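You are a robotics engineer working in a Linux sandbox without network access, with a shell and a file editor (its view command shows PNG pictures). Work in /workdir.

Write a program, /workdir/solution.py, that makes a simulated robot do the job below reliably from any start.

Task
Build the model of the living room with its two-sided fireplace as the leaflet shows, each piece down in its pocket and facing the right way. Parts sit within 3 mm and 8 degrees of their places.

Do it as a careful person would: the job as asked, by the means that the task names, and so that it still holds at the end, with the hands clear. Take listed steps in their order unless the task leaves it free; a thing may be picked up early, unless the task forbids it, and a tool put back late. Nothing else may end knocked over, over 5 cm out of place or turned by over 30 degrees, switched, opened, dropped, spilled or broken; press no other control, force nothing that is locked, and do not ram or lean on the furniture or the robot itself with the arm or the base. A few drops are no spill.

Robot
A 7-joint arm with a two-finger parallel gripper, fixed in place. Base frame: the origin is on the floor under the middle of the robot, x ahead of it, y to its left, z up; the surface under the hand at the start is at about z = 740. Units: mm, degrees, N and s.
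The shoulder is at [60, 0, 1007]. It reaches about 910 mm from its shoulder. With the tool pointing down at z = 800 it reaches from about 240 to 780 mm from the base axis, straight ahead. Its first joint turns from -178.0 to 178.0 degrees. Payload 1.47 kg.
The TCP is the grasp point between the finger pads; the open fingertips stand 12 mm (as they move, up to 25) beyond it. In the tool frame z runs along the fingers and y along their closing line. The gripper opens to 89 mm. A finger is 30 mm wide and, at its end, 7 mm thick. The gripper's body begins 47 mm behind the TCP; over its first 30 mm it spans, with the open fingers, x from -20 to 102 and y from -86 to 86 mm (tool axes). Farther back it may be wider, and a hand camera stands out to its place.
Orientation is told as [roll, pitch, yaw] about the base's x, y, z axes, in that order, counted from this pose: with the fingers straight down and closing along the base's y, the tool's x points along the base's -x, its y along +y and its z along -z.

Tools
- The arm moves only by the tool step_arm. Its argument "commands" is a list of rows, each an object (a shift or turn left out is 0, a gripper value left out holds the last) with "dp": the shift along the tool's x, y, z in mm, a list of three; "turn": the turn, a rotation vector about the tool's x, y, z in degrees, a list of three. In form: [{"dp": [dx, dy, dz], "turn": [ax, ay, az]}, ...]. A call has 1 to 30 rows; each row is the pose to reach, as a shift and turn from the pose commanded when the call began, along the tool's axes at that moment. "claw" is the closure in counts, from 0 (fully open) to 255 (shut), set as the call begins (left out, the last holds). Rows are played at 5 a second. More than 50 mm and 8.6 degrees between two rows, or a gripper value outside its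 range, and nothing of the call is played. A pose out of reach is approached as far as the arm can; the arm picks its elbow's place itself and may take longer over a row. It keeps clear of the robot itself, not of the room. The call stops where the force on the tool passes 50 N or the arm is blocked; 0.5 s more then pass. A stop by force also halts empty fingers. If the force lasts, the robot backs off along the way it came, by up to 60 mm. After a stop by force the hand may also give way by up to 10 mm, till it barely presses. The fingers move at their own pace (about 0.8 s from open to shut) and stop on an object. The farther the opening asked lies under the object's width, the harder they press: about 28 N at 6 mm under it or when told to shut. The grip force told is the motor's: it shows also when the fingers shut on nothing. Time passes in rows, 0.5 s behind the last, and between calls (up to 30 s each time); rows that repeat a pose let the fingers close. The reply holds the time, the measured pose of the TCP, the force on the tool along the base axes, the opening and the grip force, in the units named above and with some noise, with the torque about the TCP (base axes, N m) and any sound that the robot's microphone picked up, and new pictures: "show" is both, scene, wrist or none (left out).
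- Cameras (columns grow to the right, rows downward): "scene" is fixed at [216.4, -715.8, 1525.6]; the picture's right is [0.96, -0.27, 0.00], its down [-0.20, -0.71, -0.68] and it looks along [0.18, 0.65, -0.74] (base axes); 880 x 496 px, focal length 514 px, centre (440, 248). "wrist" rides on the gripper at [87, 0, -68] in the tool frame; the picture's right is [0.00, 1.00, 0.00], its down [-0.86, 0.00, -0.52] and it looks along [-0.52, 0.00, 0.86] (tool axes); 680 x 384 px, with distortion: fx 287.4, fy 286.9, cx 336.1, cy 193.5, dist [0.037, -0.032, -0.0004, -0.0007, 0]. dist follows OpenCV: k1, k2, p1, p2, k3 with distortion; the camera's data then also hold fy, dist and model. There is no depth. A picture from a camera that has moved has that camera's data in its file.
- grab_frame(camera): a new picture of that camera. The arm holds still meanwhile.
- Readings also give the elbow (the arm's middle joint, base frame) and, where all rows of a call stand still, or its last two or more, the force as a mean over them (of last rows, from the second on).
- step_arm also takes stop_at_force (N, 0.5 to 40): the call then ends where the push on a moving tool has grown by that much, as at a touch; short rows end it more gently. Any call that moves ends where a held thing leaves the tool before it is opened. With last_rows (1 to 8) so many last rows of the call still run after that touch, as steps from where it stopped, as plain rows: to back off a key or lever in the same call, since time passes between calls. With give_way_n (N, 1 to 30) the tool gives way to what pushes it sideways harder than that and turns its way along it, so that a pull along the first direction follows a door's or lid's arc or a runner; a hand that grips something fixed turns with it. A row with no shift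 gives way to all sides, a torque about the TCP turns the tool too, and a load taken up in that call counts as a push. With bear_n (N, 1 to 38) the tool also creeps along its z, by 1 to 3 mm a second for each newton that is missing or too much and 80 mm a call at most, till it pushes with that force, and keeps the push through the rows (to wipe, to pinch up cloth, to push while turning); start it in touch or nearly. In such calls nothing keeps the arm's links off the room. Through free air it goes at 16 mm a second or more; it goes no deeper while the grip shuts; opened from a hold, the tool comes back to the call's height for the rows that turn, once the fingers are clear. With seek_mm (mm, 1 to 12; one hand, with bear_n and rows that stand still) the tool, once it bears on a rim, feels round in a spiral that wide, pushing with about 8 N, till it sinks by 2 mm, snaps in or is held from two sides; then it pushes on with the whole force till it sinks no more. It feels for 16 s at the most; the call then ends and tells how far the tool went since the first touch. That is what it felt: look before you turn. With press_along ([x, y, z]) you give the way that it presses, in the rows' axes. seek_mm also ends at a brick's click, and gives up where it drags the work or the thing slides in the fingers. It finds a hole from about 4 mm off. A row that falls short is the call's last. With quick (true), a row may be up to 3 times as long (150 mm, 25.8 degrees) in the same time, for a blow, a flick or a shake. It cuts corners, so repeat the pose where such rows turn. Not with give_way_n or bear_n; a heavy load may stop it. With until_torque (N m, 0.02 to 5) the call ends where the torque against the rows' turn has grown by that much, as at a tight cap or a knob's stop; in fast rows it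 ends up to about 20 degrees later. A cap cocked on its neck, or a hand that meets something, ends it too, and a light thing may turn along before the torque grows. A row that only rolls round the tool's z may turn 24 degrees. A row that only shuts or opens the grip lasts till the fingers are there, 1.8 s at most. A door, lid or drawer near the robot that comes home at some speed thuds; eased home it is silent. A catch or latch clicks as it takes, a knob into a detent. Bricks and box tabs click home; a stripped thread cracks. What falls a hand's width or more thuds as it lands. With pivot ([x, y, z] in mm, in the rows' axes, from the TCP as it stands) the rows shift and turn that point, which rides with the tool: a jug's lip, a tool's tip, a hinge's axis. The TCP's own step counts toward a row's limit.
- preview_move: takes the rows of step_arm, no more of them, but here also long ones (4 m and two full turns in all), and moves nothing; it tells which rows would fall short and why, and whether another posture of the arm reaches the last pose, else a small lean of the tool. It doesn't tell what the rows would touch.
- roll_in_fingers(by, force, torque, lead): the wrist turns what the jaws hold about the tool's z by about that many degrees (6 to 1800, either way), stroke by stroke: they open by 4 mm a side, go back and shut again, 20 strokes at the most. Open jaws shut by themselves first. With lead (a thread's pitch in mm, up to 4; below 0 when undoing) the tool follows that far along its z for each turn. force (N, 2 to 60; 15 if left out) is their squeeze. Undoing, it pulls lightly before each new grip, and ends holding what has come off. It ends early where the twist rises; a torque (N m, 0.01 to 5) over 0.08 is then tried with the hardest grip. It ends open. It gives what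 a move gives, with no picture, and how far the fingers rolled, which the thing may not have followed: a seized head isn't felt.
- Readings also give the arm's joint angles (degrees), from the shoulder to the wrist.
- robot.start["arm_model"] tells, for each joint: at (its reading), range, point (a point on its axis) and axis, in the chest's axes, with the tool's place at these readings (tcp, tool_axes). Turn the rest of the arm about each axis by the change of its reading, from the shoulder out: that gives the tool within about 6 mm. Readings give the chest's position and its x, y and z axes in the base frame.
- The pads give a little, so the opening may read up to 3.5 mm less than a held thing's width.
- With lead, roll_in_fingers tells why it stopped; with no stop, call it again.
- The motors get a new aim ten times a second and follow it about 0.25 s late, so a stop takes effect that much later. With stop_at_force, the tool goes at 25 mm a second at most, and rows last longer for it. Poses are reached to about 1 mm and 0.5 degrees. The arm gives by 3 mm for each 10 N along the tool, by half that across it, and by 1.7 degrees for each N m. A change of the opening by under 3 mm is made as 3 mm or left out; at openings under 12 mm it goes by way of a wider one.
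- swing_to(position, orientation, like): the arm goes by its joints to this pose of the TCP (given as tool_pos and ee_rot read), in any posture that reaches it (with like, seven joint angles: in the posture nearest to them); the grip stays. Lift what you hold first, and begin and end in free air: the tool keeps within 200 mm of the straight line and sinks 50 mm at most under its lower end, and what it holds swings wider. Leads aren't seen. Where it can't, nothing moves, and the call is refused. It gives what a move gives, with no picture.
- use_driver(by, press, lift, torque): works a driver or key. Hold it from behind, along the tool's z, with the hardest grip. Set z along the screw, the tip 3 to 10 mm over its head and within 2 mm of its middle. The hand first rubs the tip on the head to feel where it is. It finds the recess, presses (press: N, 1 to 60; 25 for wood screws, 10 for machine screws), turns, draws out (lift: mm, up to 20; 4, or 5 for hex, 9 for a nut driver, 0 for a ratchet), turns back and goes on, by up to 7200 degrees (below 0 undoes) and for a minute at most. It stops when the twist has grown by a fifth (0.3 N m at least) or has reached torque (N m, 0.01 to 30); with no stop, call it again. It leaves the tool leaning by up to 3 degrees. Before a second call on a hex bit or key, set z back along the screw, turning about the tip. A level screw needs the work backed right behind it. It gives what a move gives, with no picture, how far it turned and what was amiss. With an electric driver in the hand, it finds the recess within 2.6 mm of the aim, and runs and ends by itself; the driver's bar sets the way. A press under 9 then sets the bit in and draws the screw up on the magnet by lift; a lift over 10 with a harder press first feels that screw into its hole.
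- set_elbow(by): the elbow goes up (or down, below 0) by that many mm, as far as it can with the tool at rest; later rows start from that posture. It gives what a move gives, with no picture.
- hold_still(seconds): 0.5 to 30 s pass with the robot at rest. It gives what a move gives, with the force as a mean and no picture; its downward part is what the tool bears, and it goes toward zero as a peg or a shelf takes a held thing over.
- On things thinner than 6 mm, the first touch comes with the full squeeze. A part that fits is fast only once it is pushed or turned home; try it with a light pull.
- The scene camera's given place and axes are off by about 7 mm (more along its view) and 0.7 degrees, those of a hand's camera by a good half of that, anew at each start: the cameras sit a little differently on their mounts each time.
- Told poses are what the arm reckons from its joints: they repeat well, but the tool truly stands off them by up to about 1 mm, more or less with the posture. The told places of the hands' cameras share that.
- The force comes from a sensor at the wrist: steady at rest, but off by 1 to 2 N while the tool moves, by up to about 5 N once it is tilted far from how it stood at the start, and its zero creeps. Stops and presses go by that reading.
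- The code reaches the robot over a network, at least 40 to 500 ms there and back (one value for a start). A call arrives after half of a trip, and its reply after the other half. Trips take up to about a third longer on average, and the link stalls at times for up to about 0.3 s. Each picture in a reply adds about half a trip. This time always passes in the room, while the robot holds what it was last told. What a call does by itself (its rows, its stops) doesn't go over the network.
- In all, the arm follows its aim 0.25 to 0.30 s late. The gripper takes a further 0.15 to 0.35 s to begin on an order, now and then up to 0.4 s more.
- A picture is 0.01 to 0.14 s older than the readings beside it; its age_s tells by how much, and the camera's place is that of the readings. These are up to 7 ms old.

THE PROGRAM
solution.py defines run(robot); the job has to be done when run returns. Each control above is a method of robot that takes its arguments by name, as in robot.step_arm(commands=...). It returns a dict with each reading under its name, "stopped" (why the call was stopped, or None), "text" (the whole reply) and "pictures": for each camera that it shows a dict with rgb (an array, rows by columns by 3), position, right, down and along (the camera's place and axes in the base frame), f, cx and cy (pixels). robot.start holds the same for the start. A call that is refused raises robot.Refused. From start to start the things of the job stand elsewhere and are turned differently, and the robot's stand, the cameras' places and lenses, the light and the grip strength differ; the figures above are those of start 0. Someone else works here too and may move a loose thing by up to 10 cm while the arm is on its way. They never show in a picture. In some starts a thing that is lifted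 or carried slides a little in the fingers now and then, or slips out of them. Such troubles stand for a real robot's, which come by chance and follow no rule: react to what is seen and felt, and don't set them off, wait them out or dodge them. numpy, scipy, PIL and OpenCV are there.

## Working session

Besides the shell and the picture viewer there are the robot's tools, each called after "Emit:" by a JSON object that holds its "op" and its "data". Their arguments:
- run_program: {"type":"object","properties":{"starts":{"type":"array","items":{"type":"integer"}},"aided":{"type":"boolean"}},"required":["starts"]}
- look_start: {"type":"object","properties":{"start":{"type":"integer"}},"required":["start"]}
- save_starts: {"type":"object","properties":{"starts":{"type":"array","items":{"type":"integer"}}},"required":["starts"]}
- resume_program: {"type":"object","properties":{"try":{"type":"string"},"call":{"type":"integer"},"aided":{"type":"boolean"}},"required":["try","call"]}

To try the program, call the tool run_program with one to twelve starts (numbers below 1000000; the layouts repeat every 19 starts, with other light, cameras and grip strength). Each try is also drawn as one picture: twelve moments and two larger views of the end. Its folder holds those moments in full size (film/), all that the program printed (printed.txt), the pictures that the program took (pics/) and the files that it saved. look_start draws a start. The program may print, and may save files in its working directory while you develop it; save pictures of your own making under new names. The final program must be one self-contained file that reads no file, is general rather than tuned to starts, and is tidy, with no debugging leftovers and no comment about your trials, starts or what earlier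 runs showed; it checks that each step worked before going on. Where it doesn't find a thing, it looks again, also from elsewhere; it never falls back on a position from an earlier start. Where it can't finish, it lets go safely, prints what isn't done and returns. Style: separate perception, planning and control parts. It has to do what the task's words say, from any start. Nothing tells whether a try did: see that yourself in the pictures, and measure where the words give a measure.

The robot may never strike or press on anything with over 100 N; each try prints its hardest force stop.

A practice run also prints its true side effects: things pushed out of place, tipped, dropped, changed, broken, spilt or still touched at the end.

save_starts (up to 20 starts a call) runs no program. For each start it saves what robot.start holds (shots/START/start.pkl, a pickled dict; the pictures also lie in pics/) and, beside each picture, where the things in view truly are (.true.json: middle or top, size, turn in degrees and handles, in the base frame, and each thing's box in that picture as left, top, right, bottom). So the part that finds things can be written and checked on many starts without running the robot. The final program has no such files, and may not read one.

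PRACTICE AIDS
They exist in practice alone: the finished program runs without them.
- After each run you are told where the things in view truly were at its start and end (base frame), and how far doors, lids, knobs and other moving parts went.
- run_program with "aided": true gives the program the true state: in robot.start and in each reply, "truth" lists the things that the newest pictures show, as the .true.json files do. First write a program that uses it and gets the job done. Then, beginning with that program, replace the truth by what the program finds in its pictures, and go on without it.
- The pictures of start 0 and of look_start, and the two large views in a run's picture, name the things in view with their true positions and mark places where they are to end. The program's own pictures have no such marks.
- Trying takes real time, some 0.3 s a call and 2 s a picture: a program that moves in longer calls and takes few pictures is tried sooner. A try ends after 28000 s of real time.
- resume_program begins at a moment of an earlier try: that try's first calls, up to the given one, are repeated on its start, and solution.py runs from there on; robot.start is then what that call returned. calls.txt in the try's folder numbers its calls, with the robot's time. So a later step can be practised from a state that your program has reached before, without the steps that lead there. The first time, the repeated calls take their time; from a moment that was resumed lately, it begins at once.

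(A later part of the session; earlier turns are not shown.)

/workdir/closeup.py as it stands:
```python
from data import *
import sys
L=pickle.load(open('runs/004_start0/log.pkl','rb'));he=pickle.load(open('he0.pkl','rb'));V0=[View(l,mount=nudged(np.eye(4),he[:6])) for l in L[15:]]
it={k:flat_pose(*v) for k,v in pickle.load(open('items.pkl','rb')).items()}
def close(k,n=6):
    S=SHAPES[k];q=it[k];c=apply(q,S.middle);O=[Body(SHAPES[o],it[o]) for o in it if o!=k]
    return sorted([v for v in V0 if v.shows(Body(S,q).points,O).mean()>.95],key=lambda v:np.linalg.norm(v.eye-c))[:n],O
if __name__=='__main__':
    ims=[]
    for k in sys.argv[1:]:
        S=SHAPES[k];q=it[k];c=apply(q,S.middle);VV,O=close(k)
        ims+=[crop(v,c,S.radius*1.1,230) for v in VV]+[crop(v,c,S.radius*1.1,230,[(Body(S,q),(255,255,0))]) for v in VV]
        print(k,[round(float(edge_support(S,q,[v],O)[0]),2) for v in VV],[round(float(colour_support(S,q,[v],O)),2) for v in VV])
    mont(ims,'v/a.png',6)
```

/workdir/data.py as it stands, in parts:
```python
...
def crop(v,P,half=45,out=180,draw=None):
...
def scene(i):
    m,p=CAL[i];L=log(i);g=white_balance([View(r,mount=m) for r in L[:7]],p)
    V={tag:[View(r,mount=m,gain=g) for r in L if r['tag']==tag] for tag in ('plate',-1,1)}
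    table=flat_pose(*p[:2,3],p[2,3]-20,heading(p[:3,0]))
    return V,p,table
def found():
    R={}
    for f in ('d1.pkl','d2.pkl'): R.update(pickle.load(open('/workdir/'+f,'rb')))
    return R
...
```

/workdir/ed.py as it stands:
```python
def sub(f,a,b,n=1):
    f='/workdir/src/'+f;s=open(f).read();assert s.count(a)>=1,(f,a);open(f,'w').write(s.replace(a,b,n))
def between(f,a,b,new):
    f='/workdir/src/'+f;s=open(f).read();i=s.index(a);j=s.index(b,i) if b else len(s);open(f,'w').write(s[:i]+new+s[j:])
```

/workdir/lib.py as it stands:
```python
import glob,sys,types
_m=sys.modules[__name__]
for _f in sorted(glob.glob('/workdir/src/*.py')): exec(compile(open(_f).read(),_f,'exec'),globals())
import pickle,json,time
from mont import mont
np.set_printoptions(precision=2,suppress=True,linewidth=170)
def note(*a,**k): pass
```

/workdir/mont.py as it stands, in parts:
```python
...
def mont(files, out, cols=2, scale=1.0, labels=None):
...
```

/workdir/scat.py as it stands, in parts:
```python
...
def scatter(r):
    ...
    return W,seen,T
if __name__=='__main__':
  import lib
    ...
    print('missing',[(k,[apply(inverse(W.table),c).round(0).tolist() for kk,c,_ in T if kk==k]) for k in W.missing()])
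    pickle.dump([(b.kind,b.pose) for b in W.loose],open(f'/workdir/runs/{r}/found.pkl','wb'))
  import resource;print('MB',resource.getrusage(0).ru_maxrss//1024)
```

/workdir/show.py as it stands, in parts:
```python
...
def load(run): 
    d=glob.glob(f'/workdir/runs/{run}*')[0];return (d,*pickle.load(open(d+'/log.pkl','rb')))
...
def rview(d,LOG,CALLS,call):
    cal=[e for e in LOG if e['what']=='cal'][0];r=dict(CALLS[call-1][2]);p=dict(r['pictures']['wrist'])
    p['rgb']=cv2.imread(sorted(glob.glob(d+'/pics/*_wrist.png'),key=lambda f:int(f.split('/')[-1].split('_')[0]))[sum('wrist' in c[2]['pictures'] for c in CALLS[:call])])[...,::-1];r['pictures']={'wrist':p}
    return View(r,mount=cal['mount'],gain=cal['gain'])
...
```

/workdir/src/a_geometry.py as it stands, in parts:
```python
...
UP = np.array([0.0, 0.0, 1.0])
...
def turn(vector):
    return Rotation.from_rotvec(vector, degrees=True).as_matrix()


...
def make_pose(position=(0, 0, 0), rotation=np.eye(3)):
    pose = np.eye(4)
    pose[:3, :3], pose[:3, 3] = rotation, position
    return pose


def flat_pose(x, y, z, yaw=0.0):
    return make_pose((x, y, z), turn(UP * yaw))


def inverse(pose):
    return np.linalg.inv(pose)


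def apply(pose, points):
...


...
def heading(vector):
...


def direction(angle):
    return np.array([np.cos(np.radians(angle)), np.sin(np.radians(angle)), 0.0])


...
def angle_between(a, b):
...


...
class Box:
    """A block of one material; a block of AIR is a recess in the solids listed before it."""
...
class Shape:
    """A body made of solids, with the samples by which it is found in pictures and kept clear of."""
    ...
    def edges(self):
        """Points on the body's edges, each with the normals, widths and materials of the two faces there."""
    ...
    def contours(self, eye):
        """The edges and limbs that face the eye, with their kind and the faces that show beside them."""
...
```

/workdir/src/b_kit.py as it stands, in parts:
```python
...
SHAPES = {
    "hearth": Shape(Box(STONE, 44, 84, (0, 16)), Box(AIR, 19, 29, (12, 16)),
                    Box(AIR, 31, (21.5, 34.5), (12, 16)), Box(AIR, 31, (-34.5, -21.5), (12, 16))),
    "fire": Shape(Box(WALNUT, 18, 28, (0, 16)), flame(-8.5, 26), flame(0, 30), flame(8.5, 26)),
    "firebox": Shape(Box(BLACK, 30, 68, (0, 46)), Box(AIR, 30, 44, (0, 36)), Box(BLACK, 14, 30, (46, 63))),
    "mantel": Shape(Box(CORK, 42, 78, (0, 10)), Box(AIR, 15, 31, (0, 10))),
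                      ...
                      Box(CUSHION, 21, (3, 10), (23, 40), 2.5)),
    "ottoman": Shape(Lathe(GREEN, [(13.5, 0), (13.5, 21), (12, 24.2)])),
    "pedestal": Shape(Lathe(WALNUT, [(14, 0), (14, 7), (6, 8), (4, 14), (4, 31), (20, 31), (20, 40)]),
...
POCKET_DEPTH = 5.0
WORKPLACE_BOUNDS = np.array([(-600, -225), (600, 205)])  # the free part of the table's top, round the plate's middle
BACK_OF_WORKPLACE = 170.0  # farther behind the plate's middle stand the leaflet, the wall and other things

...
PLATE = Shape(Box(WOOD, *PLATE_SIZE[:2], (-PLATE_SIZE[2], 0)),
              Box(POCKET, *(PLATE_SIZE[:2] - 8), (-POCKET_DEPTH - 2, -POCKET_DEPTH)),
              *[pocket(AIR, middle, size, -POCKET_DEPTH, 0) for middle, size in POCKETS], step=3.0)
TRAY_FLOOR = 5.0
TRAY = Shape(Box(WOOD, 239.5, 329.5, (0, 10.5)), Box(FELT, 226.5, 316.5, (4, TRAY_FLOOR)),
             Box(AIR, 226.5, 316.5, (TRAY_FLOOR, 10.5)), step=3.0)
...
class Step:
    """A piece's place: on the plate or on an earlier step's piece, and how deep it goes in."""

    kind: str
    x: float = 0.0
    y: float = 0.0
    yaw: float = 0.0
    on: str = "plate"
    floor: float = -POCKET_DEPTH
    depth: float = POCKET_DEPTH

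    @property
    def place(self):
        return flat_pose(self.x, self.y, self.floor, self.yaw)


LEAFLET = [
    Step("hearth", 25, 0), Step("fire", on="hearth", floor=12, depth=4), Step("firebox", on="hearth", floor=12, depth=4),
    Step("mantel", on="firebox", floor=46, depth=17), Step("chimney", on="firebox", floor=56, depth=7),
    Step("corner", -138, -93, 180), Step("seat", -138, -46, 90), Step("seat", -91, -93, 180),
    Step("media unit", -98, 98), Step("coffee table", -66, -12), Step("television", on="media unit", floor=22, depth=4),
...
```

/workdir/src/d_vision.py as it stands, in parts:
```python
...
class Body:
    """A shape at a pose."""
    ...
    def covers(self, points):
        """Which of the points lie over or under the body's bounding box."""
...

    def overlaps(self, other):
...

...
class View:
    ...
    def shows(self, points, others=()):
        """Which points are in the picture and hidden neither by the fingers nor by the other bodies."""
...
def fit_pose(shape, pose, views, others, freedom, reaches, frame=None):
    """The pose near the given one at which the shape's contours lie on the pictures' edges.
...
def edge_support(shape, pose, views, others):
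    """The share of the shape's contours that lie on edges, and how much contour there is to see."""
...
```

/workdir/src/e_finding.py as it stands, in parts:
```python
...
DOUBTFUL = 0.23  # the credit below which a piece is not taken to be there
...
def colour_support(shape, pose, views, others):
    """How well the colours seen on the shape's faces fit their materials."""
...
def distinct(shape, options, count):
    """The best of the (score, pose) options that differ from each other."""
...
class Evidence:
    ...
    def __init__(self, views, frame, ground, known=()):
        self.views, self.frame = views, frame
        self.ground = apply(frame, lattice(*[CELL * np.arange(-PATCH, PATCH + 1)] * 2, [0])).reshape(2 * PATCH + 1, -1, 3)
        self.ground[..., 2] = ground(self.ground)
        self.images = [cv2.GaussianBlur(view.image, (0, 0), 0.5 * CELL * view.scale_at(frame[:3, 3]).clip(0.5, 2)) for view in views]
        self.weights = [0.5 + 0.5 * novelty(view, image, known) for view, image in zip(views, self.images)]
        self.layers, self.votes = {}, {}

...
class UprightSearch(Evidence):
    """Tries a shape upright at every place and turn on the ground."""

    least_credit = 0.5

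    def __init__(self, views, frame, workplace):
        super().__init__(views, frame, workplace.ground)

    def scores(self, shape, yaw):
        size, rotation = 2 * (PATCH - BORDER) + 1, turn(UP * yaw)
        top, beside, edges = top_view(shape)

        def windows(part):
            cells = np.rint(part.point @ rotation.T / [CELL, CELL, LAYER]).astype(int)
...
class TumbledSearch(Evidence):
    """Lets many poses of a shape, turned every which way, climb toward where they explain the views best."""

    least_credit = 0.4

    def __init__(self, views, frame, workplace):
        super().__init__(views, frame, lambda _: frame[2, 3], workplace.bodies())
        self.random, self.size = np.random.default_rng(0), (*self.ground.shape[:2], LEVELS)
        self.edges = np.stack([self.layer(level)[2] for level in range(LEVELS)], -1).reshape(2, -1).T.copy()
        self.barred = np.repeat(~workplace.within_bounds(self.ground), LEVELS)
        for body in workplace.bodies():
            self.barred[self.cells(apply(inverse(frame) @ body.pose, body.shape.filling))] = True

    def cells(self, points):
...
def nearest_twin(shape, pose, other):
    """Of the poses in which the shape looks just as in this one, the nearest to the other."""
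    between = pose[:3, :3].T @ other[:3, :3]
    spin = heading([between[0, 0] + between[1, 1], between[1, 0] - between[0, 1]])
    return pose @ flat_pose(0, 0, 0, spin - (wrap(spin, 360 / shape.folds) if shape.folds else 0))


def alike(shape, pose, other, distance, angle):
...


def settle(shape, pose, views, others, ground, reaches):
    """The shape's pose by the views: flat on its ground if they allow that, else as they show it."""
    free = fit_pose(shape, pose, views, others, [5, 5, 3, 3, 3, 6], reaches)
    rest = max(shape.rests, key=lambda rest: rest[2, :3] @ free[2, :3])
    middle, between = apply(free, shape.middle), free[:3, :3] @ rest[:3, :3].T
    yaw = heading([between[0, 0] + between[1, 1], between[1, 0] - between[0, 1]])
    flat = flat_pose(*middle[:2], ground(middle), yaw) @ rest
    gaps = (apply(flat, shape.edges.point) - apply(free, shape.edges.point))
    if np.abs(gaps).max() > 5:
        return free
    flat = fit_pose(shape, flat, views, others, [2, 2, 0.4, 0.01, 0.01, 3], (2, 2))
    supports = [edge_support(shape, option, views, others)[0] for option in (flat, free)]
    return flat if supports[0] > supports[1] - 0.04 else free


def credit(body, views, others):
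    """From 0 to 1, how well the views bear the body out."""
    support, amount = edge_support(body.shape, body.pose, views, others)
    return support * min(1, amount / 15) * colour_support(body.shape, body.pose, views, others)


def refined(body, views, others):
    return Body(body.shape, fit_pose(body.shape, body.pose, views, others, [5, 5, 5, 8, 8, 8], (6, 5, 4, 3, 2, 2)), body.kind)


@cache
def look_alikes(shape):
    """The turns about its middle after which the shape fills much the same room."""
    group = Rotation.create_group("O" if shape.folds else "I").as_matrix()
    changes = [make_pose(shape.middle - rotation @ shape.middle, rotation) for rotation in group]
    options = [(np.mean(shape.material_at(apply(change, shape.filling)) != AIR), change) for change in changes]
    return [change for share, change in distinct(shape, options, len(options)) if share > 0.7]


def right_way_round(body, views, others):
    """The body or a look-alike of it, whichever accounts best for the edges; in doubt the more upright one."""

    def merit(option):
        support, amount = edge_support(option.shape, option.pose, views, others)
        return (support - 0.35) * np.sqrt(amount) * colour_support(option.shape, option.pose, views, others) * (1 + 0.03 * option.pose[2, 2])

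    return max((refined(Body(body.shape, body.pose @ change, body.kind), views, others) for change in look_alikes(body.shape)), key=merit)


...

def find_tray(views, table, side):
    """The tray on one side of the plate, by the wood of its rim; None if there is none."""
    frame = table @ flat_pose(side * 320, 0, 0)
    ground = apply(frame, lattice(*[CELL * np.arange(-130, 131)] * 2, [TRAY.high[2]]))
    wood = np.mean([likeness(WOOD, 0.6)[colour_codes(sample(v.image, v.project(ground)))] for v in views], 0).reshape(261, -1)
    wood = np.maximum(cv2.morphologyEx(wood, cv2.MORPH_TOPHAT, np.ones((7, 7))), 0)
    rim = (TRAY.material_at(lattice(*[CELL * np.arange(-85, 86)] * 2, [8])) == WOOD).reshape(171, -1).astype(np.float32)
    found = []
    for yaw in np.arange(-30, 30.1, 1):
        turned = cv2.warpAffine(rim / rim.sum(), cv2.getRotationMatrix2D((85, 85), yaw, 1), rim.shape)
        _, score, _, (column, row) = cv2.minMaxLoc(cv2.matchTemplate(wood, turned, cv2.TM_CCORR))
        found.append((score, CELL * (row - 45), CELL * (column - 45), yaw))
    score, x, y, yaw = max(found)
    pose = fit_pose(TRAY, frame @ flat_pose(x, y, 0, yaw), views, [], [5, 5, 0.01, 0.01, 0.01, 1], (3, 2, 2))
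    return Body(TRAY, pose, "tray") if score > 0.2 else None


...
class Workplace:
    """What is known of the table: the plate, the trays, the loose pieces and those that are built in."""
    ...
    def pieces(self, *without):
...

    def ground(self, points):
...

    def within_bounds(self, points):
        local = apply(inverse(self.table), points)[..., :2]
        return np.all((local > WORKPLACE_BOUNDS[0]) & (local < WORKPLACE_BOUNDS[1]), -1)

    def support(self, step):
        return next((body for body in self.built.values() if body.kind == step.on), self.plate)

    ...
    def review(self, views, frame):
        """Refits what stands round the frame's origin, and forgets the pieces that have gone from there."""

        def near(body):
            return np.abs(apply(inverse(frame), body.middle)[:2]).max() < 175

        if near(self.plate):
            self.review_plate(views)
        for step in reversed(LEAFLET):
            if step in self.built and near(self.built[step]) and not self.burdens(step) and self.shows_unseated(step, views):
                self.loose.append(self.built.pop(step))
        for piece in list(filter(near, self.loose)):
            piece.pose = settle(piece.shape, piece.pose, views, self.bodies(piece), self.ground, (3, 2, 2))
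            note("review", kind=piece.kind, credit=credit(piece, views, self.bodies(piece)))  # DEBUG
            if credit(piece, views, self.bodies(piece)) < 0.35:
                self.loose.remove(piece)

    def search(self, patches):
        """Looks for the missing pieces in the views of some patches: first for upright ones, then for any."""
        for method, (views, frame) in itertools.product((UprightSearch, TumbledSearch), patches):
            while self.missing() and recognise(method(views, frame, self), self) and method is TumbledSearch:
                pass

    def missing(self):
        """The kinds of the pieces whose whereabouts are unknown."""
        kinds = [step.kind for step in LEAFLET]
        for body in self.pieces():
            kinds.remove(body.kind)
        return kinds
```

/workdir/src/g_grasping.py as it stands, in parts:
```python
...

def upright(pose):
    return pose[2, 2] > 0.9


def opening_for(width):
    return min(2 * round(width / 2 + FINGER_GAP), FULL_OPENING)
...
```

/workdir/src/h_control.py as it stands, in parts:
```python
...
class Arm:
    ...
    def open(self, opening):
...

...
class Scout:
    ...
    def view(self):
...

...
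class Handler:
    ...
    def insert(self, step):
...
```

View /workdir/v/a.png

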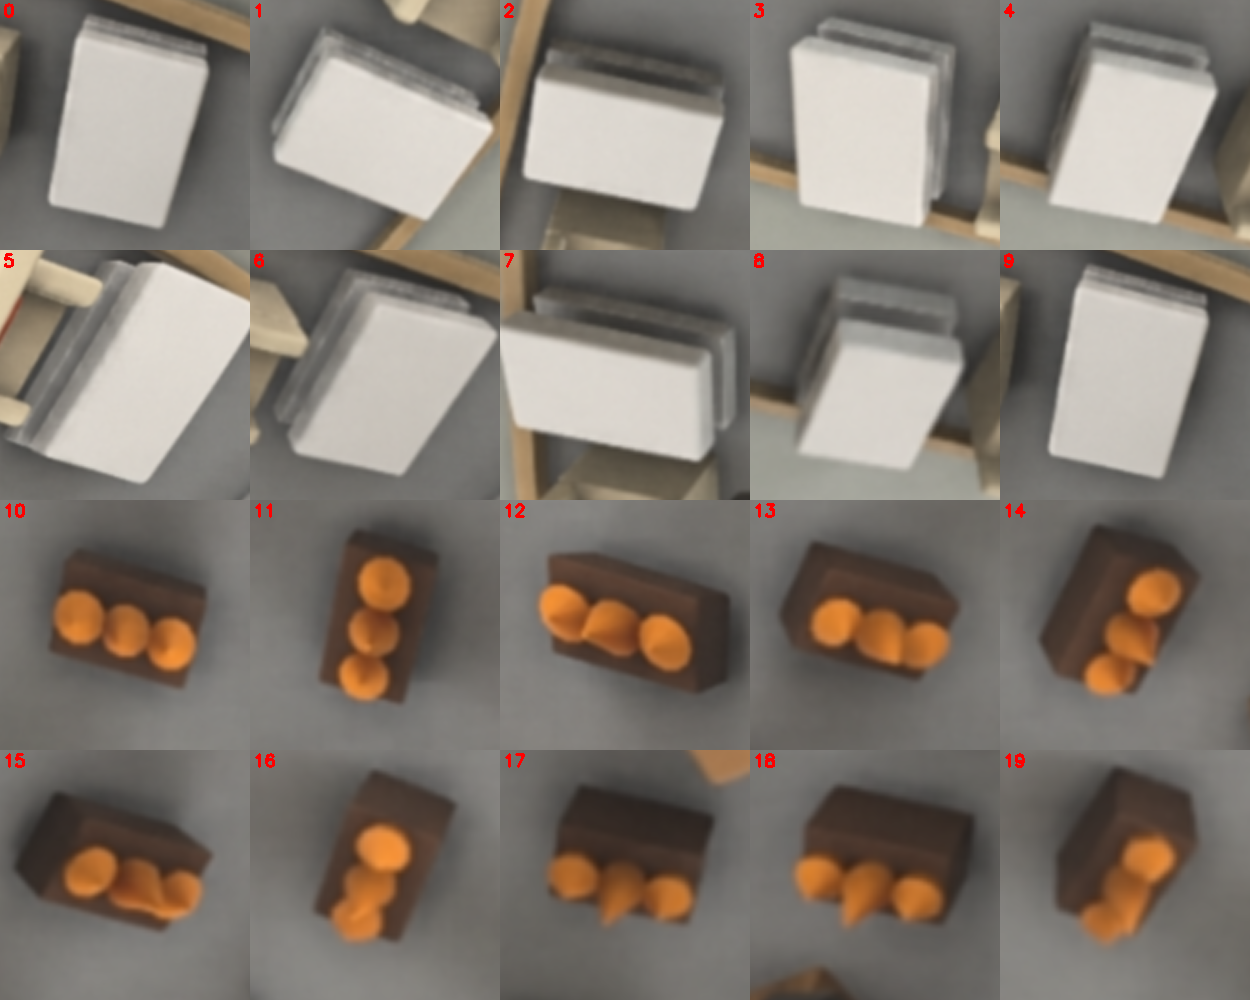

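```bash
cd /workdir && export OMP_NUM_THREADS=1 OPENBLAS_NUM_THREADS=1; sed -n '/^14 /,$p' o1/det.txt | grep -v "ottoman.*tilt 17"; ls runs/016_start0/pics | wc -l; cat > t.py <<'EOF'
from scat import *
ims=[]
for r in ('016_start0','016_start5','016_start9'):
    d,LOG,CALLS,st=load(r)
    E=[e for e in LOG if e['what']=='sight' and e['kind']=='ottoman']
    for e in E[1::2][:2]:
        v=rview(d,LOG,CALLS,e['call']);b=Body(SHAPES['ottoman'],e['pose'])
        ims+=[crop(v,b.middle,24,300),crop(v,b.middle,24,300,[(b,(255,0,255))])]
mont(ims,'v/a.png',4)
EOF
python3 t.py
```

```text
14 missing [] 19 s; best rejected (np.float64(0.26), 'television')
258
```

View /workdir/v/a.png

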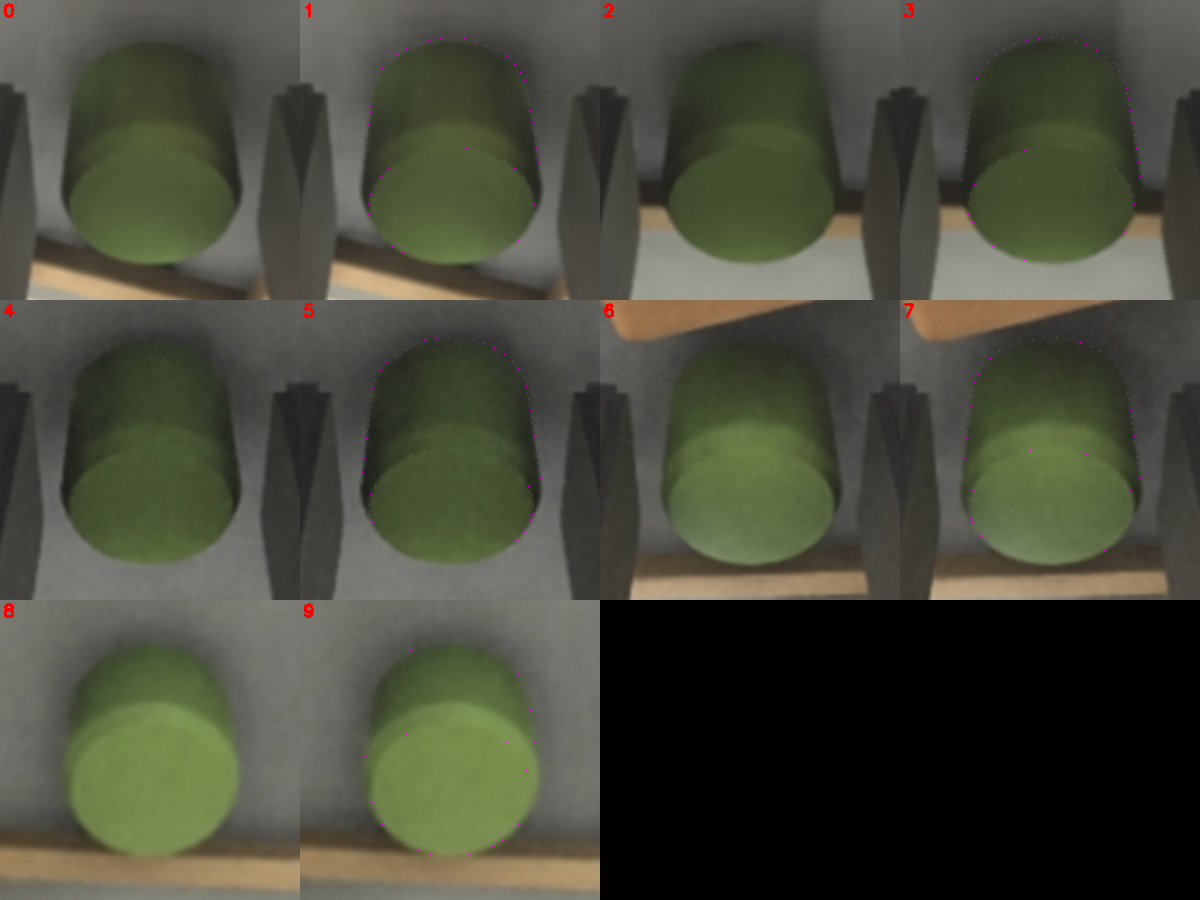

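```bash
cd /workdir && export OMP_NUM_THREADS=1 OPENBLAS_NUM_THREADS=1; cat > /tmp/e2.py <<'EOF'
import sys; sys.path.insert(0,'/workdir')
from ed import *
sub('b_kit.py',"[(13.5, 0), (13.5, 21), (12, 24.2)]","[(13.5, 0), (13.5, 21.2), (12, 24.1), (0.5, 25.2)]")
sub('b_kit.py',"WORKPLACE_BOUNDS = np.array([(-600, -225), (600, 205)])  # the free part of the table's top, round the plate's middle\n","")
sub('b_kit.py',"TRAY_FLOOR = 5.0\n","TABLE_TOP = Shape(Box(FELT, 1200, 430, (-20, 0)))  # its free part, round the plate's middle\nTRAY_FLOOR = 5.0\n")
between('e_finding.py','    def within_bounds(','    def support(','''    @property
    def top(self):
        return Body(TABLE_TOP, self.table)

    def has_room_for(self, body):
        """Whether the body is over the table and reaches into nothing that is known."""
        return self.top.covers(body.middle) and not any(map(body.overlaps, (self.top, *self.bodies())))

''')
sub('e_finding.py',"~workplace.within_bounds(self.ground)","~workplace.top.covers(self.ground)")
between('e_finding.py','def settle(','def credit(','''def settle(shape, pose, views, others, ground):
    """The shape's pose by the views: flat on its ground if they allow that, else as they show it."""
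    free = fit_pose(shape, pose, views, others, [5, 5, 3, 3, 3, 6], (3, 2, 2))
    rest = max(shape.rests, key=lambda rest: rest[2, :3] @ free[2, :3])
    middle, between = apply(free, shape.middle), free[:3, :3] @ rest[:3, :3].T
    flat = flat_pose(*middle[:2], ground(middle), spin_of(between)) @ rest
    gaps = apply(flat, shape.edges.point) - apply(free, shape.edges.point)
    if np.abs(gaps).max() > 5:
        return free
    flat = fit_pose(shape, flat, views, others, [2, 2, 0.3, 0.01, 0.01, 3], (2, 2))
    supports = [edge_support(shape, option, views, others)[0] for option in (flat, free)]
    touches = abs(gaps[:, 2].max()) < 1.3 or gaps[:, 2].max() > POCKET_DEPTH - 1
    return free if touches and supports[1] > supports[0] + 0.04 else flat


''')
sub('e_finding.py','''    between = pose[:3, :3].T @ other[:3, :3]
    spin = heading([between[0, 0] + between[1, 1], between[1, 0] - between[0, 1]])
''','''    spin = spin_of(pose[:3, :3].T @ other[:3, :3])
''')
sub('a_geometry.py','''def direction(angle):''','''def spin_of(rotation):
    """The turn about the vertical that comes nearest to the rotation."""
    return heading([rotation[0, 0] + rotation[1, 1], rotation[1, 0] - rotation[0, 1]])


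def direction(angle):''')
between('e_finding.py','def right_way_round(','def find_tray(','''def right_way_round(body, views, workplace):
    """The body or a look-alike of it, whichever accounts best for the edges; in doubt the more upright one."""
    shape, others = body.shape, workplace.bodies()

    def rated(pose):
        support, amount = edge_support(shape, pose, views, others)
        return (support - 0.35) * np.sqrt(amount) * colour_support(shape, pose, views, others) * (1 + 0.03 * pose[2, 2]), pose

    options = distinct(shape, [rated(refined(shape, body.pose @ change, views, others)) for change in look_alikes(shape)], 4)
    options = [rated(settle(shape, pose, views, others, workplace.ground)) for _, pose in options]
    note("ways", kind=body.kind, options=options)  # DEBUG
    return Body(shape, max(options, key=itemgetter(0))[1], body.kind)


def recognise(searches, least_credit, workplace):
    """Adds those of the missing pieces that the searches turn up to the loose ones; True if there were any."""
    views, missing = searches[0].views, Counter(workplace.missing())
    guesses = [(score, Body(SHAPES[kind], pose, kind)) for search in searches for kind, count in missing.items()
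               for score, pose in search.guesses(SHAPES[kind], 4 + 2 * count) if score > 0.14]
    guesses = [(score, body) for score, body in guesses if not any(map(body.overlaps, workplace.pieces()))]
    bodies = [Body(body.shape, refined(body.shape, body.pose, views, workplace.bodies()), body.kind) for score, body in guesses
              if not any(better > 1.7 * score and body.overlaps(rival) for better, rival in guesses)]
    rated = [(credit(body, views, workplace.bodies()), body) for body in bodies]
    for score, body in sorted(rated, key=itemgetter(0), reverse=True):
        if score > DOUBTFUL and body.kind in workplace.missing() and not any(map(body.overlaps, workplace.pieces())):
            body = right_way_round(body, views, workplace)
            note("candidate", kind=body.kind, pose=body.pose, first=score, credit=credit(body, views, workplace.bodies()), tumbled=len(searches) > 1, taken=workplace.has_room_for(body) and credit(body, views, workplace.bodies()) > least_credit(body))  # DEBUG
            if workplace.has_room_for(body) and credit(body, views, workplace.bodies()) > least_credit(body):
                workplace.loose.append(body)
    return Counter(workplace.missing()) != missing


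''')
between('e_finding.py','def refined(','@cache\ndef look_alikes','''def refined(shape, pose, views, others):
    return fit_pose(shape, pose, views, others, [5, 5, 5, 8, 8, 8], (6, 5, 4, 3, 2, 2))


''')
between('e_finding.py','    def search(self, patches)','    def missing(','''    def search(self, patches):
        """Looks for the missing pieces in the views of some patches: first for plain upright ones, then for any."""
        for views, frame in patches:
            if self.missing():
                recognise([UprightSearch(views, frame, self)], lambda body: 0.5 if upright(body.pose) else 1, self)
        for views, frame in patches:
            fruitful = True
            while fruitful and self.missing():
                fruitful = recognise([UprightSearch(views, frame, self), TumbledSearch(views, frame, self)], lambda _: 0.38, self)

''')
sub('e_finding.py','''    least_credit = 0.5

''','')
sub('e_finding.py','''    least_credit = 0.4

''','')
sub('e_finding.py',"self.ground, (3, 2, 2))","self.ground)")
sub('g_grasping.py','''def upright(pose):
    return pose[2, 2] > 0.9


''','')
sub('a_geometry.py','''def direction(angle):''','''def upright(pose):
    return pose[2, 2] > 0.9


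def direction(angle):''')
EOF
python3 /tmp/e2.py; sleep 20; sed -n '/^14 /,$p' o1/det.txt | grep -v "ottoman.*tilt 17"
cat > ways.py <<'EOF'
from data import *
import sys,lib
OLD=found();kinds=sys.argv[1].split(',');R={}
for i in map(int,sys.argv[2:]):
    V,p,table=scene(i);L,TR=pickle.load(open(f'o1/det{i}.pkl','rb'))
    L=[(k,q) for k,q in L if k!='ottoman']+[(k,q) for k,q in OLD[i][0] if k=='ottoman']
    B=[Body(SHAPES[k],q,k) for k,q in L]
    for b in B:
        if kinds!=['all'] and b.kind not in kinds: continue
        W=Workplace(table,Body(PLATE,p,'plate'),[Body(TRAY,q,'tray') for q in TR],[o for o in B if o is not b]);C=[]
        lib.note=lambda w,**e:C.append(e)
        right_way_round(b,V[int(np.sign(apply(inverse(table),b.middle)[0]))],W)
        O=C[-1]['options'];ok=[(m,q) for m,q in O if alike(b.shape,q,b.pose,5,20)];no=[(m,q) for m,q in O if not alike(b.shape,q,b.pose,5,20)]
        r=max([m for m,_ in no],default=0)/max([m for m,_ in ok],default=.1)
        R.setdefault(b.kind,[]).append(f"{r:.2f}"+(f"(t{angle_between(max(ok,key=itemgetter(0))[1][:3,2],UP):.0f})" if ok and angle_between(max(ok,key=itemgetter(0))[1][:3,2],UP)>1 else ''))
for k,v in R.items(): print(k,' '.join(v))
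EOF
(python3 ways.py all $(seq 0 9) > o1/w1.txt 2>&1 &) ; python3 ways.py all $(seq 10 18); sleep 20; cat o1/w1.txt
```

```text
14 missing [] 19 s; best rejected (np.float64(0.26), 'television')
15 missing [] 19 s; best rejected (np.float64(0.24), 'armchair')
16 missing [] 21 s; best rejected (np.float64(0.27), 'television')
   fire U 0.55 0.54 tilt 0.0 
hearth 0.70 0.72 0.69 0.67 0.70 0.69 0.69 0.68 0.69
media unit 0.29 0.30 0.31 0.27 0.29 0.26 0.27 0.28 0.32
coffee table 0.92 0.91 0.93 0.89 0.91 0.93 0.92 0.93 0.92
plant 0.02 0.02 0.02 0.05 0.02 0.03 0.02 0.02 0.01
seat 0.53 0.43 0.38 0.39 0.44 0.42 0.35 0.26 0.30 0.28 0.33 0.46 0.32 0.49 0.31 0.35 0.31 0.35
armchair 0.22 0.22 0.21 0.27 0.21 0.14 0.17 0.23 0.23 0.25 0.19 0.16 0.19 0.23 0.14 0.17 0.28 0.17
corner 0.63 0.61 0.55 0.55 0.62 0.53 0.53 0.64 0.53
fire 0.00 0.00 0.00 0.00 0.00 0.00 0.00 0.00 0.00
chimney 0.66 0.65 0.67 0.65 0.68 0.66 0.66 0.67 0.69
mantel 0.94 0.94 0.94 0.94 0.94 0.94 0.94 0.94 0.94
lamp 0.00 0.00 0.00 0.00 0.00 0.00 0.00 0.00 0.00
pedestal 0.00 0.00 0.00 0.00 0.00 0.00 0.00 0.00 0.00
television 0.61 0.62 0.70 0.66 0.58 0.67 0.65 0.67 0.75
firebox 0.00 0.00(t5) 0.00 0.00 0.00 0.00 0.00 0.00(t5) 0.00
vase 0.61 0.56 0.50 0.52 0.49 0.90 0.48 0.53(t88) 0.57
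window 0.00 0.00 0.00 0.00 0.00 0.00 0.00 0.00 0.00
ottoman 1.07 1.03 0.98 0.99 0.90 1.02 1.00 1.05 1.01 0.96 0.97 1.10 0.94 0.91 1.10 1.02 0.99 0.99
```

```bash
cd /workdir && cat o1/w1.txt; tail -12 o1/det.txt; ps aux | grep "python3" | head
```

```text
hearth 0.70 0.68 0.69 0.69 0.70 0.70 0.68 0.70 0.69 0.71
media unit 0.26 0.29 0.30 0.28 0.29 0.29 0.28 0.29 0.26 0.30
coffee table 0.91 0.92 0.92 0.93 0.92 0.90 0.92 0.92 0.90 0.92
plant 0.01 0.02 0.05 0.07 0.02 0.05 0.03 0.03 0.02 0.02
seat 0.48 0.38 0.38 0.32 0.30 0.39 0.55 0.39 0.33 0.46 0.37 0.39 0.31 0.34 0.35 0.36 0.30 0.46 0.40 0.39
armchair 0.25 0.13 0.15 0.20 0.17 0.24 0.25 0.15 0.17 0.10 0.27 0.26 0.18 0.26 0.21 0.33 0.10 0.04 0.31 0.29
corner 0.65 0.50 0.54 0.56 0.65 0.58 0.45 0.52 0.56 0.52
fire 0.00 0.00 0.00 0.00 0.00 0.00 0.00 0.00 0.00 0.00
chimney 0.69 0.64 0.66 0.66 0.64 0.67 0.65 0.70 0.65 0.66
mantel 0.94 0.94 0.94 0.94 0.94 0.94 0.94 0.94 0.94 0.94
lamp 0.00 0.00 0.00 0.00 0.00 0.00 0.00 0.00 0.00 0.00
window 0.00 0.00 0.00 0.00 0.00 0.00 0.00 0.00 0.00 0.00
television 0.73 0.68 0.71 0.53 0.75 0.57 0.62 0.54 0.76 0.52
vase 0.61 0.41 0.53(t5) 0.60(t88) 0.54 0.51 0.53 0.40 0.64 0.41
firebox 0.00 0.00 0.00 0.00 0.00 0.00 0.00 0.00 0.00 0.00
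pedestal 0.00 0.00 0.00 0.00 0.00 0.00 0.00 0.00 0.00 0.00
ottoman 1.06 1.04 1.01 1.43 0.94 1.01 0.87 1.05 0.96 0.96 1.01 1.08 1.01 1.07 0.99 1.02 0.95 0.80 0.94 0.95
   ottoman U 0.81 0.77 tilt 178.5 [  -0.1   -0.1   21.1 -153.9  -90.5    0. ]
17 missing [] 23 s; best rejected (np.float64(0.5), 'fire')
   ottoman U 0.76 0.75 tilt 178.6 [  -0.    -0.1   21.2 -128.7 -123.8    0. ]
   window U 0.53 0.53 tilt 0.0 
   firebox U 0.52 0.52 tilt 5.4 
   vase U 0.38 0.73 tilt 83.0 
   fire T 0.49 0.49 tilt 0.0 
18 missing [] 48 s; best rejected None
   ottoman U 0.78 0.80 tilt 178.1 [  0.    0.   21.1 177.1 -19.6   0. ]
   fire U 0.55 0.55 tilt 0.0 
   ottoman U 0.80 0.79 tilt 178.7 [   0.    -0.    21.    10.2 -178.4   -0. ]
MB 567
agent     2449  0.0  0.0   4320  2632 ?        S    22:16   0:00 grep python3
```

```bash
cd /workdir && export OMP_NUM_THREADS=1 OPENBLAS_NUM_THREADS=1; cat > ott.py <<'EOF'
from data import *
from scat import scatter
OLD=found();D=[]
def cut(V,c): return [v for v in V if v.shows(c[None]).all()]
for i in range(19):
    V,p,table=scene(i)
    L,TR=pickle.load(open(f'o1/det{i}.pkl','rb'))
    for k,q in OLD[i][0]:
        if k=='ottoman':
            W=Workplace(table,Body(PLATE,p,'plate'),[Body(TRAY,t,'tray') for t in TR],[Body(SHAPES[kk],qq,kk) for kk,qq in OLD[i][0] if qq is not q])
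            D.append((f'L{i}',0,q,V[int(np.sign(apply(inverse(table),q[:3,3])[0]))],W))
    if i>=7: break
for r in ('016_start0','016_start5','016_start9'):
    W,seen,T=scatter(r);F=pickle.load(open(f'/workdir/runs/{r}/found.pkl','rb'))
    for k,q in F:
        if k=='ottoman':
            c=apply(q,SHAPES[k].middle);d,tl=min((np.linalg.norm(c-cc),tl) for kk,cc,tl in T if kk==k)
            V=seen[min(seen,key=lambda p:np.linalg.norm(apply(W.table,[*p,0])-c))]
            W2=copy.copy(W);W2.loose=[Body(SHAPES[kk],qq,kk) for kk,qq in F if qq is not q]
            D.append((r,tl,q,V,W2))
if __name__=='__main__':
  S=SHAPES['ottoman'];flip=make_pose(2*S.middle,turn([180,0,0]))
  for n,tl,q,V,W in D:
    out=[]
    for g in (q,q@flip):
        g=settle(S,refined(S,g,V,W.bodies()),V,W.bodies(),W.ground);s,a=edge_support(S,g,V,W.bodies());m=apply(g,S.middle)
        out.append(f"tilt {angle_between(g[:3,2],UP):.0f} z {m[2]-W.ground(m):.1f} s {s:.2f} a {a:.0f} c {colour_support(S,g,V,W.bodies()):.2f}")
    print(n,tl,' | '.join(out))
EOF
python3 ott.py
```

```text
L0 0 tilt 0 z 12.7 s 0.89 a 173 c 0.84 | tilt 180 z 10.6 s 0.78 a 337 c 0.84
L0 0 tilt 0 z 12.6 s 0.88 a 165 c 0.85 | tilt 180 z 10.4 s 0.77 a 317 c 0.85
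L1 0 tilt 0 z 12.5 s 0.86 a 164 c 0.85 | tilt 180 z 10.4 s 0.74 a 322 c 0.86
L1 0 tilt 0 z 12.5 s 0.82 a 130 c 0.83 | tilt 175 z 8.2 s 0.81 a 282 c 0.84
L2 0 tilt 0 z 12.6 s 0.90 a 157 c 0.84 | tilt 180 z 10.6 s 0.74 a 306 c 0.84
L2 0 tilt 0 z 12.6 s 0.91 a 157 c 0.86 | tilt 180 z 10.4 s 0.78 a 313 c 0.87
L3 0 tilt 0 z 12.6 s 0.84 a 167 c 0.84 | tilt 180 z 10.7 s 0.67 a 326 c 0.83
L3 0 tilt 0 z 12.6 s 0.74 a 147 c 0.88 | tilt 180 z 10.7 s 0.65 a 312 c 0.87
L4 0 tilt 0 z 12.5 s 0.80 a 155 c 0.83 | tilt 180 z 10.6 s 0.68 a 312 c 0.83
L4 0 tilt 0 z 12.5 s 0.86 a 163 c 0.86 | tilt 180 z 10.5 s 0.72 a 322 c 0.85
L5 0 tilt 0 z 12.7 s 0.90 a 168 c 0.81 | tilt 180 z 10.7 s 0.77 a 320 c 0.81
L5 0 tilt 0 z 12.7 s 0.83 a 153 c 0.87 | tilt 180 z 10.6 s 0.73 a 321 c 0.87
L6 0 tilt 0 z 12.6 s 0.86 a 163 c 0.86 | tilt 180 z 10.6 s 0.76 a 317 c 0.86
L6 0 tilt 0 z 12.6 s 0.85 a 168 c 0.84 | tilt 180 z 10.6 s 0.74 a 322 c 0.85
L7 0 tilt 0 z 12.5 s 0.92 a 162 c 0.83 | tilt 180 z 10.4 s 0.77 a 318 c 0.84
L7 0 tilt 0 z 12.6 s 0.90 a 156 c 0.84 | tilt 180 z 10.5 s 0.77 a 312 c 0.85
016_start0 90 tilt 88 z 12.7 s 0.85 a 329 c 0.93 | tilt 87 z 12.7 s 0.79 a 331 c 0.93
016_start0 90 tilt 88 z 12.5 s 0.84 a 323 c 0.84 | tilt 85 z 12.5 s 0.75 a 320 c 0.85
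016_start5 180 tilt 180 z 11.8 s 0.91 a 279 c 0.85 | tilt 0 z 12.8 s 0.66 a 160 c 0.81
016_start5 90 tilt 90 z 13.9 s 0.88 a 321 c 0.85 | tilt 87 z 14.1 s 0.83 a 328 c 0.85
016_start9 0 tilt 180 z 10.1 s 0.78 a 326 c 0.91 | tilt 0 z 12.5 s 0.90 a 164 c 0.90
016_start9 90 tilt 89 z 13.3 s 0.88 a 329 c 0.93 | tilt 87 z 13.1 s 0.82 a 327 c 0.92
```

```bash
cd /workdir && export OMP_NUM_THREADS=1 OPENBLAS_NUM_THREADS=1; cat > /tmp/e3.py <<'EOF'
import sys; sys.path.insert(0,'/workdir')
from ed import *
sub('e_finding.py',"[2, 2, 0.3, 0.01, 0.01, 3], (2, 2))","[2, 2, 0.08, 0.01, 0.01, 3], (2, 2))")
between('e_finding.py','def right_way_round(','def recognise(','''def right_way_round(body, views, workplace):
    """The body or a look-alike of it, whichever accounts best for the edges; in doubt the more upright one."""
    shape, others = body.shape, workplace.bodies()

    def rated(pose):
        detail = sum(shape.contours(apply(inverse(pose), view.eye)).count for view in views)
        merit = (edge_support(shape, pose, views, others)[0] - 0.35) * np.sqrt(detail) * colour_support(shape, pose, views, others)
        return merit * (1 + 0.03 * pose[2, 2]) * (1 if workplace.has_room_for(Body(shape, pose)) else 0.6), pose

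    options = distinct(shape, [rated(refined(shape, body.pose @ change, views, others)) for change in look_alikes(shape)], 4)
    options = [rated(settle(shape, pose, views, others, workplace.ground)) for _, pose in options]
    note("ways", kind=body.kind, options=options)  # DEBUG
    return Body(shape, max(options, key=itemgetter(0))[1], body.kind)


''')
EOF
python3 /tmp/e3.py; (python3 ways.py all $(seq 0 9) > o1/w1.txt 2>&1 &) ; python3 ways.py all $(seq 10 18); python3 ott.py | tail -8; cat o1/w1.txt
```

```text
hearth 0.65 0.65 0.64 0.62 0.65 0.64 0.64 0.63 0.64
media unit 0.26 0.27 0.28 0.25 0.26 0.23 0.24 0.25 0.28
coffee table 0.93 0.93 0.95 0.91 0.93 0.94 0.93 0.94 0.94
plant 0.01 0.02 0.01 0.03 0.02 0.02 0.02 0.01 0.01
seat 0.47 0.48 0.41 0.39 0.32 0.41 0.28 0.25 0.32 0.27 0.35 0.48 0.31 0.46 0.29 0.32 0.30 0.37
armchair 0.21 0.21 0.20 0.26 0.21 0.13 0.19 0.22 0.21 0.24 0.17 0.16 0.21 0.22 0.14 0.16 0.27 0.16
corner 0.60 0.55 0.53 0.53 0.57 0.50 0.51 0.58 0.50
fire 0.00 0.00 0.00 0.00 0.00 0.00 0.00 0.00 0.00
chimney 0.67 0.64 0.67 0.65 0.69 0.66 0.66 0.68 0.70
mantel 0.94 0.94 0.94 0.94 0.94 0.94 0.94 0.94 0.94
lamp 0.00 0.00 0.00 0.00 0.00 0.00 0.00 0.00 0.00
pedestal 0.00 0.00 0.00 0.00 0.00 0.00 0.00 0.00 0.00
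television 0.54 0.60 0.57 0.57 0.71 0.68 0.57 0.67 0.85
firebox 0.00 0.00(t5) 0.00 0.00 0.00 0.00 0.00 0.00(t5) 0.00
vase 0.56(t2) 0.53 0.48 0.55 0.53 0.79 0.45 0.51(t88) 0.53
window 0.00 0.00 0.00 0.00 0.00 0.00 0.00 0.00 0.00
ottoman 0.56 0.52 0.47 0.56 0.42 0.44 0.50 0.51 0.43 0.52 0.55 0.65 0.45 0.40 0.56 0.50 0.41 0.47
L7 0 tilt 0 z 12.6 s 0.92 a 162 c 0.83 | tilt 180 z 11.5 s 0.67 a 318 c 0.83
L7 0 tilt 0 z 12.6 s 0.90 a 156 c 0.84 | tilt 180 z 11.5 s 0.67 a 313 c 0.83
016_start0 90 tilt 88 z 12.7 s 0.85 a 329 c 0.93 | tilt 87 z 12.7 s 0.79 a 331 c 0.93
016_start0 90 tilt 88 z 12.5 s 0.84 a 323 c 0.84 | tilt 85 z 12.5 s 0.75 a 320 c 0.85
016_start5 180 tilt 180 z 11.5 s 0.90 a 280 c 0.85 | tilt 0 z 12.6 s 0.65 a 161 c 0.81
016_start5 90 tilt 90 z 13.9 s 0.88 a 321 c 0.85 | tilt 87 z 14.1 s 0.83 a 328 c 0.85
016_start9 0 tilt 180 z 11.5 s 0.62 a 327 c 0.88 | tilt 0 z 12.6 s 0.90 a 165 c 0.90
016_start9 90 tilt 89 z 13.3 s 0.88 a 329 c 0.93 | tilt 87 z 13.1 s 0.82 a 327 c 0.92
```

```bash
cd /workdir && export OMP_NUM_THREADS=1 OPENBLAS_NUM_THREADS=1; grep "vase\|ott\|tele" o1/w1.txt; (python3 scat.py 016_start0 016_start5 016_start9 > o1/scat.txt 2>&1 &); cat > t.py <<'EOF'
from scat import *
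ims=[]
for r in ('016_start0','016_start5','016_start9'):
  W,seen,T=scatter(r)
  for k,c,tl in T:
    if k in('coffee table','mantel'):
        print(r,k,c,tl)
        if tl>20:
            VV=sorted([v for V in seen.values() for v in V if v.shows(c[None]).all()],key=lambda v:np.linalg.norm(v.eye-c))[:5]
            ims+=[crop(v,c,42,250) for v in VV]
d,LOG,CALLS,st=load(r)
for k in ('coffee table','mantel'):
  for e in [e for e in LOG if e['what']=='sight' and e['kind']==k][:2]:
    v=rview(d,LOG,CALLS,e['call']);b=Body(SHAPES[k],e['pose']);ims+=[crop(v,b.middle,42,250)]
mont(ims,'v/a.png',5)
EOF
python3 t.py
```

```text
016_start0 mantel [339. -22. 765.] 0
016_start0 coffee table [277. 260. 767.] 92
016_start5 mantel [410. 377. 765.] 0
016_start5 coffee table [596. 105. 763.] 13
016_start9 mantel [304. 335. 776.] 166
016_start9 coffee table [498. 167.  12.] 180
```

View /workdir/v/a.png

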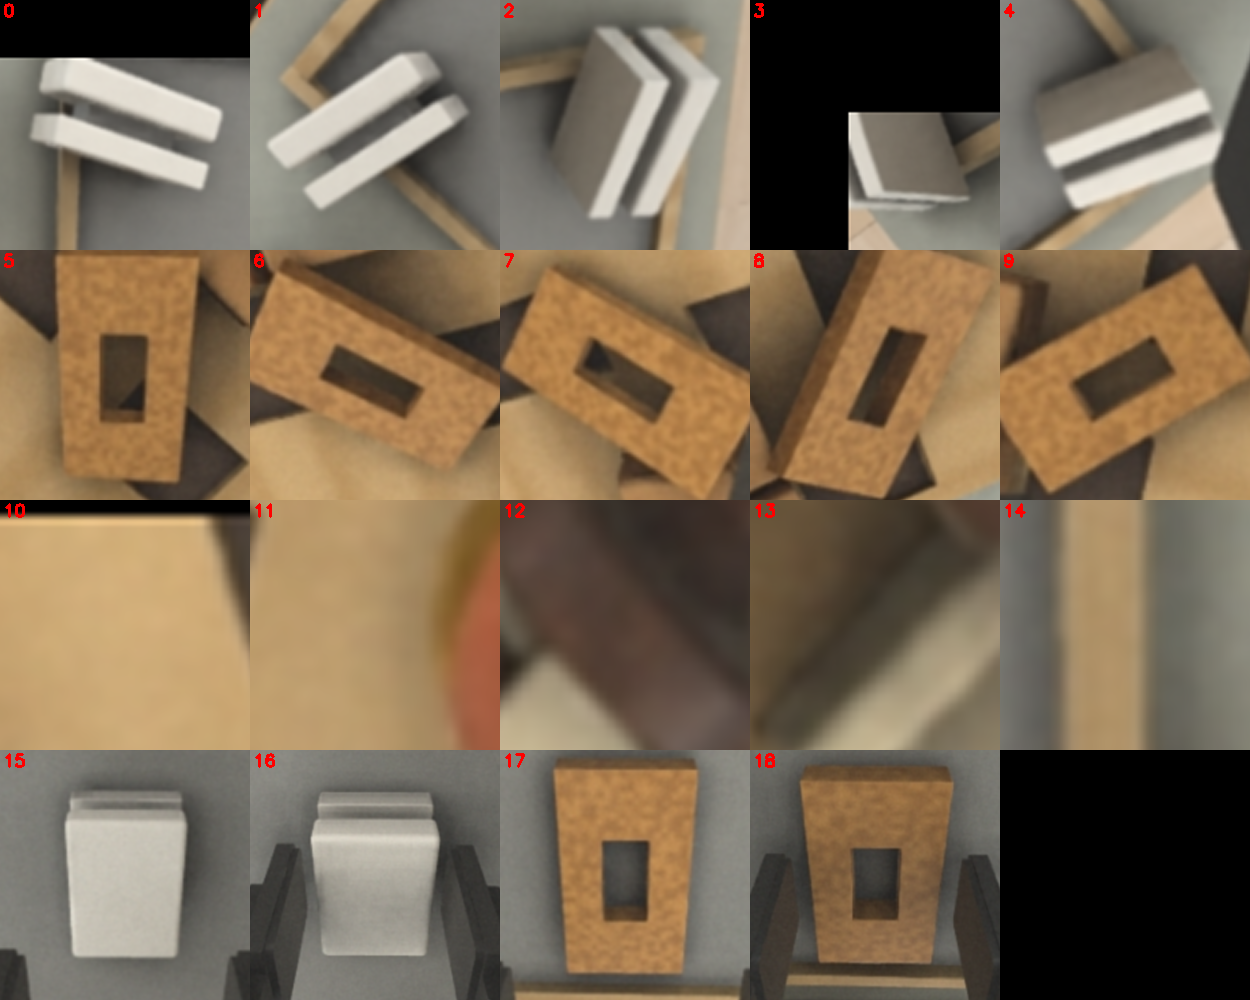

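```bash
cd /workdir && export OMP_NUM_THREADS=1 OPENBLAS_NUM_THREADS=1; cat > t.py <<'EOF'
from data import *
from scat import scatter,load,rview
import closeup
OLD=found();D=[];K='coffee table'
for i in (0,3,5,9):
    V,p,table=scene(i);q=[q for k,q in OLD[i][0] if k==K][0];D.append((q,V[int(np.sign(apply(inverse(table),q[:3,3])[0]))],[Body(SHAPES[k],g) for k,g in OLD[i][0] if k!=K],0))
VV,O=closeup.close(K,10);D.append((closeup.it[K],VV,O,0))
W,seen,T=scatter('016_start0');F=pickle.load(open('runs/016_start0/found.pkl','rb'));q=[q for k,q in F if k==K][0]
flip=make_pose([0,0,24],turn([180,0,0]))
D+=[(q,seen[(-250,-20)],W.bodies(),1)]
def shape(x): return Shape(Box(WHITE,36,52,(0,x[0]),x[3]),Box(BLACK,x[4],x[4]+16,(x[0],x[1])),Box(WHITE,36,52,(x[1],24),x[2]))
def sup(s,q,V,O,ly): return edge_support(s,fit_pose(s,q,V,O,[3,3,3,3,3,3] if ly else [2,2,.08,.01,.01,2],(3,2,2)),V,O)[0]
for x in [(8,15,1,1,26),(8,15,1.5,0,26),(8,15,1.5,0,14),(8,14,1.5,0,14),(7,15,1.5,0,14),(7,14,1.5,0,14),(8,14,2,0,14),(8,14,1,0,14),(8,14,1.5,0,6),(8,14,1.5,0,20)]:
    s=shape(x);print(x,np.array([sup(s,*d) for d in D]),np.array([sup(s,d[0]@flip,*d[1:]) for d in D]),flush=True)
EOF
python3 t.py; cat o1/w1.txt | grep "vase\|ott\|tele"; cat o1/scat.txt
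```

```text
(8, 15, 1, 1, 26) [0.88 0.8  0.91 0.88 0.83 0.85] [0.87 0.8  0.88 0.87 0.81 0.81]
(8, 15, 1.5, 0, 26) [0.86 0.8  0.89 0.89 0.81 0.85] [0.85 0.8  0.87 0.85 0.77 0.82]
(8, 15, 1.5, 0, 14) [0.86 0.8  0.89 0.89 0.81 0.85] [0.86 0.8  0.88 0.85 0.78 0.82]
(8, 14, 1.5, 0, 14) [0.87 0.8  0.89 0.88 0.81 0.89] [0.86 0.8  0.86 0.83 0.77 0.75]
(7, 15, 1.5, 0, 14) [0.86 0.8  0.89 0.89 0.81 0.79] [0.85 0.79 0.87 0.84 0.76 0.8 ]
(7, 14, 1.5, 0, 14) [0.86 0.79 0.89 0.88 0.8  0.83] [0.85 0.79 0.85 0.82 0.76 0.72]
(8, 14, 2, 0, 14) [0.84 0.78 0.88 0.88 0.82 0.88] [0.84 0.8  0.86 0.84 0.77 0.78]
(8, 14, 1, 0, 14) [0.87 0.79 0.89 0.87 0.76 0.89] [0.84 0.78 0.86 0.83 0.77 0.71]
(8, 14, 1.5, 0, 6) [0.87 0.8  0.89 0.88 0.81 0.89] [0.86 0.8  0.86 0.83 0.77 0.75]
(8, 14, 1.5, 0, 20) [0.87 0.8  0.89 0.88 0.81 0.88] [0.86 0.8  0.86 0.83 0.77 0.74]
television 0.68 0.78 0.53 0.77 0.87 0.73 0.44(t1) 0.68 0.83 0.69
vase 0.51(t1) 0.40 0.49(t5) 0.65(t88) 0.58 0.43 0.50 0.35 0.51 0.46
ottoman 0.54 0.51 0.47 0.49 0.47 0.46 0.43 0.50 0.47 0.44 0.56 0.50 0.52 0.55 0.46 0.47 0.48 0.44 0.48 0.53
== 016_start0
  U - ottoman 0.39>0.75 d1 tilt 90/90  10s
  U - chimney 0.34>0.89 d1 tilt 69/69  11s
  U TAKEN mantel 0.72>0.72 d1 tilt 0/0  15s
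  U - vase 0.42>0.46 d999 tilt 103/0  17s
```

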